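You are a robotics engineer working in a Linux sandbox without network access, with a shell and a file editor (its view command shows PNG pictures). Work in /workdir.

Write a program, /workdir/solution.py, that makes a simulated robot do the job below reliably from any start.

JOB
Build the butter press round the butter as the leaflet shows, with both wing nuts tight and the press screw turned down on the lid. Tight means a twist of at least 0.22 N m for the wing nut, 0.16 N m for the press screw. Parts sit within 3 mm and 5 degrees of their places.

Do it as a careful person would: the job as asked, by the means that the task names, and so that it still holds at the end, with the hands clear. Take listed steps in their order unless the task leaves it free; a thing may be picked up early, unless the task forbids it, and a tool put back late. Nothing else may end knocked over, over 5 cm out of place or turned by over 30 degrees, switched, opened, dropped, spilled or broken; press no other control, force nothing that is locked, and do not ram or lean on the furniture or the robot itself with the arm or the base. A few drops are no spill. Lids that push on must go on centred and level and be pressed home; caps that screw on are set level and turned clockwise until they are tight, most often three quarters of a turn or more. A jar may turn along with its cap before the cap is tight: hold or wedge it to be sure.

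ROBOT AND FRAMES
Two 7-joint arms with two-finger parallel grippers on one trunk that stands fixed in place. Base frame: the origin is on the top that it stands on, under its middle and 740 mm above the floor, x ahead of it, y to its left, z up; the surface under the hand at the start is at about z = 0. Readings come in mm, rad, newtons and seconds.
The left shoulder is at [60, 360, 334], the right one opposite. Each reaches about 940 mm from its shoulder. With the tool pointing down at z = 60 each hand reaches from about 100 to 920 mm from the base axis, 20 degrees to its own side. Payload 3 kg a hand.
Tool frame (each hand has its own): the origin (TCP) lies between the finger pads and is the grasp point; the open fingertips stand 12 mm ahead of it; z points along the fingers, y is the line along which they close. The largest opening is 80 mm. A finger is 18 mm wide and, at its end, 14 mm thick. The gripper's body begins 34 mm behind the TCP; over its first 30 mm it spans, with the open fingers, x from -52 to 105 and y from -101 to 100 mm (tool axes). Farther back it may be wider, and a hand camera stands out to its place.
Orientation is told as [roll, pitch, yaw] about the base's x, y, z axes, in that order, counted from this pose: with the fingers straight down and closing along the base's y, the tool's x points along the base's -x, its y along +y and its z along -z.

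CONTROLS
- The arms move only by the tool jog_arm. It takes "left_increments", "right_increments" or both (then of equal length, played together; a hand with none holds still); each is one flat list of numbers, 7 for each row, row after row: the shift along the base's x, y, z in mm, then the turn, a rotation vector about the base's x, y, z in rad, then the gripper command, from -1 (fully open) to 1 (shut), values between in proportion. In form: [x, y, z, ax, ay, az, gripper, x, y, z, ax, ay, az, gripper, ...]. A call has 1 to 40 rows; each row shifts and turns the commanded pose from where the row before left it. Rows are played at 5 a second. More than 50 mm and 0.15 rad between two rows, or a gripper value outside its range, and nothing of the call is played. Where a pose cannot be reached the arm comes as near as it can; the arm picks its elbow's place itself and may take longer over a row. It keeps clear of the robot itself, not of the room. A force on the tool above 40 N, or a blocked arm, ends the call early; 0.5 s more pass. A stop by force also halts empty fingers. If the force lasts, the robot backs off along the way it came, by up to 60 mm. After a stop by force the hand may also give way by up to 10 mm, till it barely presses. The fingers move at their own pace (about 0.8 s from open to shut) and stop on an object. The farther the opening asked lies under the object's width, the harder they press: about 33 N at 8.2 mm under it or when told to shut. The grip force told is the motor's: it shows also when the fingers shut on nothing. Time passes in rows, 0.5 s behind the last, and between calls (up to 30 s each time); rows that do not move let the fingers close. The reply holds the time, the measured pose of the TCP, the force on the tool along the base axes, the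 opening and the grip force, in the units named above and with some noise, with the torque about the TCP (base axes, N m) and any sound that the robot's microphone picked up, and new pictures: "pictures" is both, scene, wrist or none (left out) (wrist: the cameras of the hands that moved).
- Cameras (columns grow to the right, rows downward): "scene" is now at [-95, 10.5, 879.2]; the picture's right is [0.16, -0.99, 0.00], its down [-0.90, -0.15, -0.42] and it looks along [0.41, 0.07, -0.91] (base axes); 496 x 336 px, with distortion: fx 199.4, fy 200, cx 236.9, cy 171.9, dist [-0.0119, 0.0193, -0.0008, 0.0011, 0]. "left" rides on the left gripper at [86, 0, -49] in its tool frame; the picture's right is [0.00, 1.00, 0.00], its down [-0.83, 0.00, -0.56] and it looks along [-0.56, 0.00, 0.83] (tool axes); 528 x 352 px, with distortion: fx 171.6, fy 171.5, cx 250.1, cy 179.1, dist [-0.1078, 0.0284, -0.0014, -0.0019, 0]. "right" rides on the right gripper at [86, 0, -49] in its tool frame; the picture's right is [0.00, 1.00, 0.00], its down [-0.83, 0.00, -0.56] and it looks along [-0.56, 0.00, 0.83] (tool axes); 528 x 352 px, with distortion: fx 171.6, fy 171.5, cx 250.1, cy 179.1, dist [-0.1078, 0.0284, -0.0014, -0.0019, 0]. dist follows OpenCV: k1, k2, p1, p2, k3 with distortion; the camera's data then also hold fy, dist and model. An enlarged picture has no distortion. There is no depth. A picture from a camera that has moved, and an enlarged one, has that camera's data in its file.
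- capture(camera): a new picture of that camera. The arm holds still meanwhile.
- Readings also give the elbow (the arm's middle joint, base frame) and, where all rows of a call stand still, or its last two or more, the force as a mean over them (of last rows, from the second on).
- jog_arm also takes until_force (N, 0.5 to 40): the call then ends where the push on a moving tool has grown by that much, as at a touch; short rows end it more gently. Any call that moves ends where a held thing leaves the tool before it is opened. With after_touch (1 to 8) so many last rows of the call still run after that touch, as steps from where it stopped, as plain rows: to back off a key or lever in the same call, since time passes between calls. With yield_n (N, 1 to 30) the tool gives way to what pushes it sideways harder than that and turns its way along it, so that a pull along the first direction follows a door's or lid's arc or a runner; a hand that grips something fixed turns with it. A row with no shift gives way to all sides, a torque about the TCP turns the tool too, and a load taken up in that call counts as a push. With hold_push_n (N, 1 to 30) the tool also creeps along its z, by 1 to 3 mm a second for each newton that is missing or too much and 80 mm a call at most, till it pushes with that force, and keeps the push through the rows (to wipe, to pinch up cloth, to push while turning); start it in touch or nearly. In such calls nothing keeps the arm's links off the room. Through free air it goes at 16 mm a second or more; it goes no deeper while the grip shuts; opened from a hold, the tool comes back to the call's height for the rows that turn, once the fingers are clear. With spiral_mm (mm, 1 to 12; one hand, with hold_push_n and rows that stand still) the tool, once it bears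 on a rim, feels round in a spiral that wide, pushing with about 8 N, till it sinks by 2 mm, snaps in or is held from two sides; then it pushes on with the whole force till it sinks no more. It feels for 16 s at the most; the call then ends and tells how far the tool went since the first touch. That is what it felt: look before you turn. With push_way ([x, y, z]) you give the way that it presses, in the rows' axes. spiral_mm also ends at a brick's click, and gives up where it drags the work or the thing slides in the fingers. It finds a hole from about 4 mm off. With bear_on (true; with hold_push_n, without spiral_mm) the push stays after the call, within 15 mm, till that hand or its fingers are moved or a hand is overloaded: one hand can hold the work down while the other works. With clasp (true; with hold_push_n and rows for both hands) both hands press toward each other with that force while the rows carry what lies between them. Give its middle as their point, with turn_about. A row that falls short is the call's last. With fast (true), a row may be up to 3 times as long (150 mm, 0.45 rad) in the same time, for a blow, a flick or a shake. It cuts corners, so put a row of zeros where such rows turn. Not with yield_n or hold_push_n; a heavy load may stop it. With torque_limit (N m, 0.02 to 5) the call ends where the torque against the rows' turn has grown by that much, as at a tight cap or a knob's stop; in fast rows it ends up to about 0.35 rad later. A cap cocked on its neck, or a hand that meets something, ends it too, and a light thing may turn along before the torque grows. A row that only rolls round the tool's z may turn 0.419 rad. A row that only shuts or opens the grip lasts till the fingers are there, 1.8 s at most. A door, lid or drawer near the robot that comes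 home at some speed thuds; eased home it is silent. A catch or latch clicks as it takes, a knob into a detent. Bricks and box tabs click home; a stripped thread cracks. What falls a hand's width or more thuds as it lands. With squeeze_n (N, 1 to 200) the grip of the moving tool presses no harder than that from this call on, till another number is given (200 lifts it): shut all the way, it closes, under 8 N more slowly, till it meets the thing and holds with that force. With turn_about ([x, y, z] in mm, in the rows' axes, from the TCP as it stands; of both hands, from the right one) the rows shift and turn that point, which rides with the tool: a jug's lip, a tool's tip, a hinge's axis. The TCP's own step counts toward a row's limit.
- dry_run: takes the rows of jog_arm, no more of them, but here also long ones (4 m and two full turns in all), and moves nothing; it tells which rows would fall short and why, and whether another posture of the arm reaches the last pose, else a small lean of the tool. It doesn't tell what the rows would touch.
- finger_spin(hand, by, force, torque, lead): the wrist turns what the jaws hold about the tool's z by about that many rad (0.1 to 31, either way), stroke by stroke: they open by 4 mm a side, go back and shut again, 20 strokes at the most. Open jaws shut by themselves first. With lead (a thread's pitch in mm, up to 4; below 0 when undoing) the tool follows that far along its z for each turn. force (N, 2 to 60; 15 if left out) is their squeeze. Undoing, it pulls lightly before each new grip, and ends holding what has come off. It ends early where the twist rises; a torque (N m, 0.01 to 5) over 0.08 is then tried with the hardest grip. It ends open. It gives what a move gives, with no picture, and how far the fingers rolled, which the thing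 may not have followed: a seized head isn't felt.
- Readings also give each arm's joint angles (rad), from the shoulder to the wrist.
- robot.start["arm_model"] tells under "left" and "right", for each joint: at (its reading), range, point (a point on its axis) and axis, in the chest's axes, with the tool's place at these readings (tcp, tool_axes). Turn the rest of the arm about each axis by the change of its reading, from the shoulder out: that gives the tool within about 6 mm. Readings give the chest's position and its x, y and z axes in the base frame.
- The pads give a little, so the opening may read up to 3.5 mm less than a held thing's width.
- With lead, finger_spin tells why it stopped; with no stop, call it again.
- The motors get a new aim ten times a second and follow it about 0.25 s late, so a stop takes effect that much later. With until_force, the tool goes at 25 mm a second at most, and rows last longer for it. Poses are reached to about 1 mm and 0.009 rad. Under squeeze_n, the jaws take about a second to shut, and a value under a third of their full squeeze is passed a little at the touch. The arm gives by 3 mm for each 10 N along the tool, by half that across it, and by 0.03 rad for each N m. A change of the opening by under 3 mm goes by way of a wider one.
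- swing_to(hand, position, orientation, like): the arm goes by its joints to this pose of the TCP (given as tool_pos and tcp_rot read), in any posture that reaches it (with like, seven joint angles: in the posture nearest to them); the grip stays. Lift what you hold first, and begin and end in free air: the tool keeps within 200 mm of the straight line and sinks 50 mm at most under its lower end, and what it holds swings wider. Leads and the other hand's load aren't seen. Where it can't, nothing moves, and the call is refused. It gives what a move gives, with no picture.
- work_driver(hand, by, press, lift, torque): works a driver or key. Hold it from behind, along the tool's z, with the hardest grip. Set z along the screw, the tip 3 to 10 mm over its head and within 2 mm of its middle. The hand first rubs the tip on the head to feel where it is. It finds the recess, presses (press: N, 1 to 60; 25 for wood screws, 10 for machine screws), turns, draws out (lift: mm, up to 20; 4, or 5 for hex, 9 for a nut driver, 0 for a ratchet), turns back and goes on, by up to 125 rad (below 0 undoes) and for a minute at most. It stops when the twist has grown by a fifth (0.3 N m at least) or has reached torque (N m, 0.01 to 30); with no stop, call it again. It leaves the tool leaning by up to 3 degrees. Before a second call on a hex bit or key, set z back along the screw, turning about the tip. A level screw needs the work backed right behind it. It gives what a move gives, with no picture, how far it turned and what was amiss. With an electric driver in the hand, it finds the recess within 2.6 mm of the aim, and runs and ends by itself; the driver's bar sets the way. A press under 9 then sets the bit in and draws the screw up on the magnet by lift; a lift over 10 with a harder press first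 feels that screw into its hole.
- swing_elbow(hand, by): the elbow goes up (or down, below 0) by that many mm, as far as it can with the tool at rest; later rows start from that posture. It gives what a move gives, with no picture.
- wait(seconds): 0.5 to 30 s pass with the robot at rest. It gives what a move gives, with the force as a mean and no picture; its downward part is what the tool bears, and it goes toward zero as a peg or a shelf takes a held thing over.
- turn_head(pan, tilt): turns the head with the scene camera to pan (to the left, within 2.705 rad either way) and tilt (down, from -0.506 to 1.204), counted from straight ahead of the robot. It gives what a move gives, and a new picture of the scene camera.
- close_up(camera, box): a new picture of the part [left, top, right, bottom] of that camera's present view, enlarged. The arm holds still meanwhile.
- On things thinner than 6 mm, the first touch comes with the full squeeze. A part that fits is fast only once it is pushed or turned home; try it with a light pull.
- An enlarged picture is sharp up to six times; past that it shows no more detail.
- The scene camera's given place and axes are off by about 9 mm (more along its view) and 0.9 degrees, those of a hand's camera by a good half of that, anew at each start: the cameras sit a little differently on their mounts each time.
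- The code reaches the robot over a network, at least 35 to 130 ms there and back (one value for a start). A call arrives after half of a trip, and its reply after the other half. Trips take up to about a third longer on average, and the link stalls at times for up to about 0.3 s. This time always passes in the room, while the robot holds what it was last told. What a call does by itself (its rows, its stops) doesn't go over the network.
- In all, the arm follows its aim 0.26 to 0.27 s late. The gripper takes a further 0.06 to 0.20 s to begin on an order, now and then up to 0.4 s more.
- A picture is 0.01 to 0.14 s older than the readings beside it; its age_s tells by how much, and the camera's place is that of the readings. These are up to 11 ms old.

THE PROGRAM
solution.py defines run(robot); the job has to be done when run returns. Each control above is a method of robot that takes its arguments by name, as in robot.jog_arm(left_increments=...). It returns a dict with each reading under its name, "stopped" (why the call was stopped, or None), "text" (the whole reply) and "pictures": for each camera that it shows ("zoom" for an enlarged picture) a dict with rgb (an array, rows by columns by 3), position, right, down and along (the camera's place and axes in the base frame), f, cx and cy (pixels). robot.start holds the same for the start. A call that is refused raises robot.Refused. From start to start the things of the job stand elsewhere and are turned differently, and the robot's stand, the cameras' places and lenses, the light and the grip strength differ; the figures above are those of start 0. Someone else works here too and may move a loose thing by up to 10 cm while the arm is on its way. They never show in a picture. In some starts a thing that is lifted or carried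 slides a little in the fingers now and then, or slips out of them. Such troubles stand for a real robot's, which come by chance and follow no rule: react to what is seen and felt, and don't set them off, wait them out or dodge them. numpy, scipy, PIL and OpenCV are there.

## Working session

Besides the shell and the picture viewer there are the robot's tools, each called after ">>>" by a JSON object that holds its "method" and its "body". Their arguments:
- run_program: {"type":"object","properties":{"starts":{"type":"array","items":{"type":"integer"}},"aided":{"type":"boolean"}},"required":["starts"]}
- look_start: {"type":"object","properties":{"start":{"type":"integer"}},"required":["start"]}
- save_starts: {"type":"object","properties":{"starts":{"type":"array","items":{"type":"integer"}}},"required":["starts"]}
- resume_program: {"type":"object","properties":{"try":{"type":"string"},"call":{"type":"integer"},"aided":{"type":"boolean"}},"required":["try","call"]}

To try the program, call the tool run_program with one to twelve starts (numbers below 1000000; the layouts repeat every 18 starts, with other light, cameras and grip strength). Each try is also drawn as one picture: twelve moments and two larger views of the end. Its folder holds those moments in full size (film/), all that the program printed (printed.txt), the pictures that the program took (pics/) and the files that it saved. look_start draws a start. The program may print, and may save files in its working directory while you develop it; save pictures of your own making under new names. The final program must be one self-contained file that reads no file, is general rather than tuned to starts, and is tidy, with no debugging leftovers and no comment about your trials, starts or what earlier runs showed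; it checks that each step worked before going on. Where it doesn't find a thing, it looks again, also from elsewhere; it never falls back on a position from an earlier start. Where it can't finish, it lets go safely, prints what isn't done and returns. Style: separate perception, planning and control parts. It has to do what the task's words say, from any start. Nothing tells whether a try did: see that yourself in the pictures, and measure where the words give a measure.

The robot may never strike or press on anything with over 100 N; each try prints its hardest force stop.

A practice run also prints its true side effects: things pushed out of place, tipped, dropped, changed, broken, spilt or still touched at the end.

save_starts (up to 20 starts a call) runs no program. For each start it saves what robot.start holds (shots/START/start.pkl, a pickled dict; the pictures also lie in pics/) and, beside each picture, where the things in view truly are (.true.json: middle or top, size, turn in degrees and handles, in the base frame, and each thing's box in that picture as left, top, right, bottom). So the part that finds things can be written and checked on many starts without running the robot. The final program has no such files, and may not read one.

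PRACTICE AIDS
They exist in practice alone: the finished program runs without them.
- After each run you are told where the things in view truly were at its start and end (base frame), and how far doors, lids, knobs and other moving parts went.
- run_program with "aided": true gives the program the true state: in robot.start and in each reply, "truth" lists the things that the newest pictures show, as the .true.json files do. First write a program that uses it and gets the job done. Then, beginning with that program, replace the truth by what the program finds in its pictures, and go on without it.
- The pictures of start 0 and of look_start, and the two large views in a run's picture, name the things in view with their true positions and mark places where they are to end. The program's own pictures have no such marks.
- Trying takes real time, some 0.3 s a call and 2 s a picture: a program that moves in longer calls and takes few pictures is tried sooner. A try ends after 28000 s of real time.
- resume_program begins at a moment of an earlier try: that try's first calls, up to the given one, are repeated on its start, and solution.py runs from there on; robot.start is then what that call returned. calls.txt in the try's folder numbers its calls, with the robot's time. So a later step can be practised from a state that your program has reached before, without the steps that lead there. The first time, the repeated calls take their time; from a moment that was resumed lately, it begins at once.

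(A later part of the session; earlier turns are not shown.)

View /workdir/tmp/a.png

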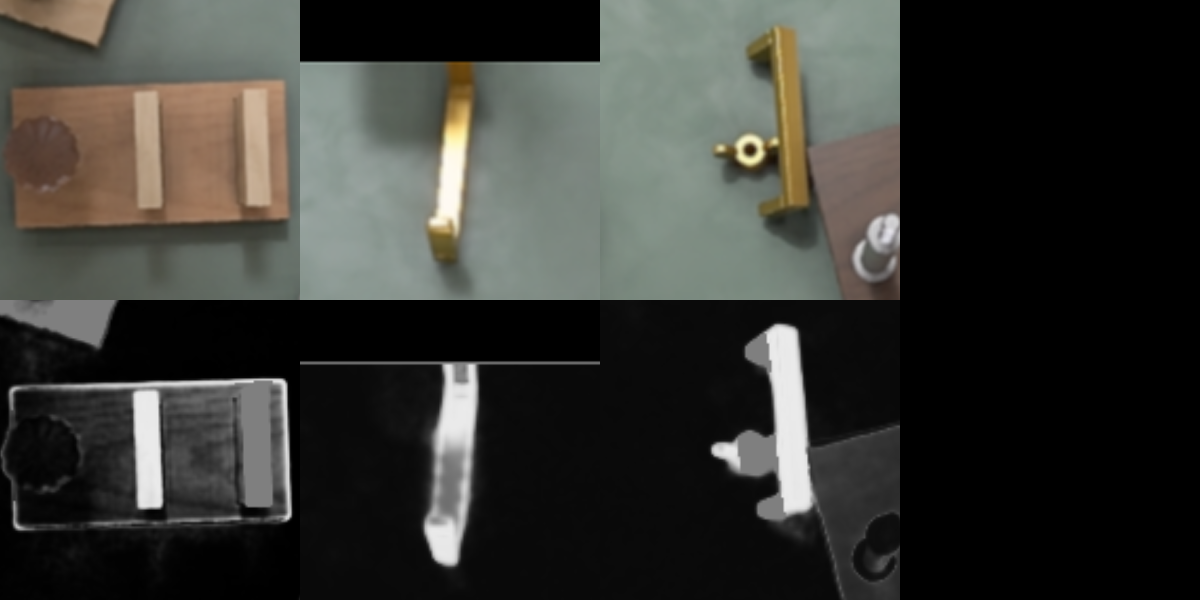

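```bash
cd /workdir; grep -h -A2 " held .* True" runs/02[57]_*/log.txt runs/030_*/log.txt | grep -E "held|sight|insert|TROUBLE" | cut -c12-170 | sed -E 's/ v[0-9]+ / /; s/<([a-z]+) \[[^]]*\] [-0-9.]+/<\1/' | awk '/held/{printf "\n%s %s %s",$2,$3,$5" "$6" "$7" "$8" "$9;next} /sight/{sub(/.*</,"<");printf " %s",$0;next}{printf " | %s",substr($0,1,60)}' | cut -c1-190; echo; grep -c sight runs/02[57]_*/log.txt runs/030_*/log.txt | awk -F: '{s+=$2}END{print s}'
```

```text
0.70 0.86 [0.07 0.65 -0.78](-0 13 2) <butter err [0.68 0.35 -0.19] 0.4 t0> |  insert [0.19 0.53 0.68](6 3 1) [-0.50 -0.10 0.30] [0.07 -0.
0.62 0.88 [-2.16 0.13 3.7](-0 -132 4) <plate err [-0.47 0.53 0.26] -0.3 t7> |  insert [-0.66 0.23 -0.02](1 -4 2) [-0.10 0.90 0.20] [0.05 -
0.66 0.92 [0.17 0.07 3.0](-0 2 1) <side err [0.17 -0.11 -0.12] -0.1 t0> |  insert [0.34 -0.58 -0.52](7 3 -3) [0.30 -0.20 0.50] [0.12 -
0.67 0.84 [-0.74 0.21 3.3](-1 -5 5) <side err [-0.07 -0.89 1.76] 0.0 t0> |  insert [-0.38 2.87 5.5](-0 5 -2) [-0.50 1.90 1.60] [-0.04 0
0.35 0.81 [-4.2 -0.10 3.1](1 -59 2) <side err [0.74 -1.03 1.12] -0.4 t3> |  insert [-0.69 -0.61 0.67](1 -0 2) [0.00 1.50 1.20] [-0.04 0
0.63 0.90 [4.3 0.02 8.4](-0 59 -0) <end err [-8.0 1.86 -5.0] -0.1 t0> |  insert [1.09 0.01 56.2](-5 -9 2) [-0.10 -0.10 2.00] [-0.02 
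0.85 0.92 [0.90 0.29 -0.75](-0 12 1) <end err [-3.2 1.02 1.69] 0.3 t7> |  insert [0.25 1.13 55.5](-1 3 -1) [-2.10 0.40 2.60] [0.02 -0
0.34 0.83 [4.8 0.23 10.1](-0 66 1) <end err [-19.6 5.3 -4.9] 0.3 t21> |  insert [-0.20 0.70 49.6](-2 -4 0) [-0.70 0.00 3.0] [0.00 0.
0.38 0.77 [-11.2 0.11 -6.3](-0 -173 0) <end err [-5.1 1.66 -0.79] 0.3 t26> |  insert [0.26 0.56 57.1](-6 -2 0) [-0.80 -0.10 1.10] [0.00 -
0.25 0.66 [3.7 0.11 7.8](-0 53 -0) <end err [-20.0 5.1 -0.06] 0.3 t16> |  insert [-0.50 0.38 52.2](-5 -1 -5) [0.10 -0.20 0.30] [0.01 
0.39 0.72 [0.92 0.07 2.36](-0 19 0) <end err [-15.9 4.1 -1.50] 0.1 t29> |  insert [-0.15 0.63 52.7](3 -2 4) [-1.50 0.50 4.4] [0.03 0.0
0.26 0.78 [3.7 0.16 7.5](-0 53 1) <end err [-20.1 5.4 -3.9] 0.3 t27> |  insert [0.24 0.95 54.8](-3 -2 0) [-1.20 0.40 3.2] [-0.01 -0
0.45 0.83 [2.78 0.16 5.8](-0 42 1) <end err [-18.6 4.8 -3.8] 0.2 t30> |  insert [-0.06 0.73 51.8](-1 -4 1) [-1.40 -0.20 3.7] [-0.02 
0.49 0.72 [1.27 0.20 2.27](-0 24 2) <end err [-16.2 4.2 -1.08] 0.3 t29> |  insert [0.64 0.57 55.3](2 -6 -0) [-0.40 0.30 3.5] [-0.04 -0
0.50 0.79 [5.3 0.27 10.7](-0 70 1) <end err [-22.3 5.6 -6.0] 0.3 t28> |  insert [0.83 0.43 49.8](-0 -4 -0) [-0.70 -0.10 4.8] [-0.02 
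0.31 0.63 [3.8 0.16 6.7](0 56 2) <end err [-19.7 4.9 -4.8] 0.2 t31> |  insert [1.12 1.01 54.8](3 0 0) [-0.50 0.10 3.3] [0.00 -0.03
0.18 0.55 [17.5 -0.07 3.1](1 261 -0) <end err [-2.40 1.02 -2.42] 0.4 t68> |  insert [4.7 -0.80 -1.10](5 4 -1) [2.00 -0.80 1.80] [0.01 0.
0.49 0.92 [-1.77 -0.36 1.50](-0 -70 3) <plate err [0.14 -0.38 -0.15] 0.2 t4> |  insert [0.49 -0.09 0.33](2 2 -1) [0.00 -0.40 0.50] [-0.05 0
0.77 0.90 [0.61 0.14 2.19](-0 1 3) <side err [-0.35 -0.38 0.11] -0.8 t0> |  insert [0.30 0.53 0.21](-3 3 2) [1.10 -0.90 1.00] [0.03 0.0
0.73 0.88 [6.7 -0.22 5.9](0 92 -1) <end err [-5.7 -0.17 -1.19] 0.5 t1> |  insert [0.94 0.19 59.1](0 -8 0) [-0.20 -0.40 2.60] [0.02 -0
0.51 0.80 [4.4 -0.40 -4.6](2 64 -1) <side err [-0.08 -0.26 3.3] 0.4 t4> |  insert early [0.43 0.42 13.3](2 4 -1) [-0.10 0.40 -0.60]
0.54 0.82 [5.1 -0.37 -4.3](0 69 -1) <side err [0.26 0.05 3.2] 0.4 t1> |  insert [0.12 -1.39 7.1](-2 2 3) [-1.80 -3.0 1.00] [-0.01 0.
0.48 0.78 [8.2 -0.87 -4.9](3 114 -1) <side err [0.14 0.69 3.3] 0.4 t3> |  insert [0.51 -0.99 9.9](1 -2 3) [-0.70 -1.30 0.10] [-0.02 0
0.47 0.71 [8.9 -0.14 -1.90](2 121 -4) <side err [-0.10 0.20 0.49] 0.5 t1> |  insert early [1.38 0.82 21.3](2 3 1) [-1.10 0.10 -1.40]
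0.48 0.72 [9.1 -0.19 -1.81](2 124 -3) <side err [0.23 0.67 -0.01] 0.4 t1> |  insert [0.84 -0.18 5.1](-0 2 2) [0.30 0.00 -0.50] [-0.07 -0
0.43 0.73 [12.9 0.17 -4.3](-3 181 0) <side err [-0.23 0.61 2.01] -0.5 t4> |  insert [-0.31 0.75 10.3](3 0 1) [-0.60 2.20 1.30] [0.00 0.0
0.46 0.81 [12.6 0.15 -4.5](-2 177 1) <side err [-0.10 1.17 2.34] -0.5 t1> |  insert [-0.90 -0.50 9.5](4 0 3) [0.70 -1.20 -0.30] [-0.06 -
0.45 0.56 [10.6 -0.08 -5.1](-1 146 -0) <side err [0.37 -0.19 3.3] -0.1 t1> |  insert [0.65 0.72 3.7](1 1 3) [0.50 0.20 0.40] [0.02 -0.03 
0.44 0.76 [10.7 0.65 -2.68](-3 156 -0) <side err [0.51 0.71 0.43] -0.2 t1> |  insert [0.43 0.54 4.9](1 -2 -3) [-2.20 -0.30 3.0] [0.03 0.0
0.46 0.52 [8.2 -0.24 -1.12](-1 106 -1) <side err [-0.55 -2.92 -1.38] 0.3 t4> |  insert [0.37 0.30 1.29](3 9 7) [-0.30 0.20 -0.30] [0.04 0.0
0.46 0.74 [-3.5 -0.03 -2.04](-1 -51 3) <side err [0.13 0.31 0.59] 0.2 t4> |  insert [1.23 -0.34 -0.11](-2 1 1) [0.10 -0.30 0.50] [-0.13 
0.57 0.68 [-2.56 0.40 -0.37](-1 -39 -0) <screw err [-0.96 -0.76 -0.01] 0.2 t1> |  insert [1.04 0.13 16.9](1 2 -5) [2.70 1.30 0.60] [-0.01 0.0
0.76 0.89 [-0.09 -0.84 0.01](1 -3 -2) <plate err [0.64 0.66 -0.50] -0.4 t0> |  insert [0.70 0.27 0.11](1 -1 -3) [-1.10 -1.60 -0.20] [0.05 
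0.44 0.89 [0.56 0.43 4.5](-0 -1 1) <side err [1.23 -0.12 0.48] 0.1 t0> |  insert [0.20 -0.22 -0.22](-5 2 -2) [0.60 -0.40 -0.10] [-0.0
0.44 0.87 [-3.9 0.69 -2.52](-1 -60 2) <end err [2.46 1.71 -0.68] 0.4 t0> |  insert [3.3 2.15 -2.24](-12 4 5) [7.4 4.9 14.3] [-0.18 0.20
0.77 0.85 [-2.87 0.19 0.19](-1 -71 2) <clamp err [0.62 1.06 -1.71] 0.4 t0> |  insert [1.09 1.47 27.3](-2 -7 -4) [1.10 -1.20 1.40] [-0.02 
0.62 0.76 [-2.56 0.17 -1.23](-0 -56 1) <clamp err [0.56 0.11 0.06] -0.0 t0> |  insert [-0.41 0.68 20.5](-1 6 5) [-3.0 -1.80 1.30] [-0.01 -

162
```

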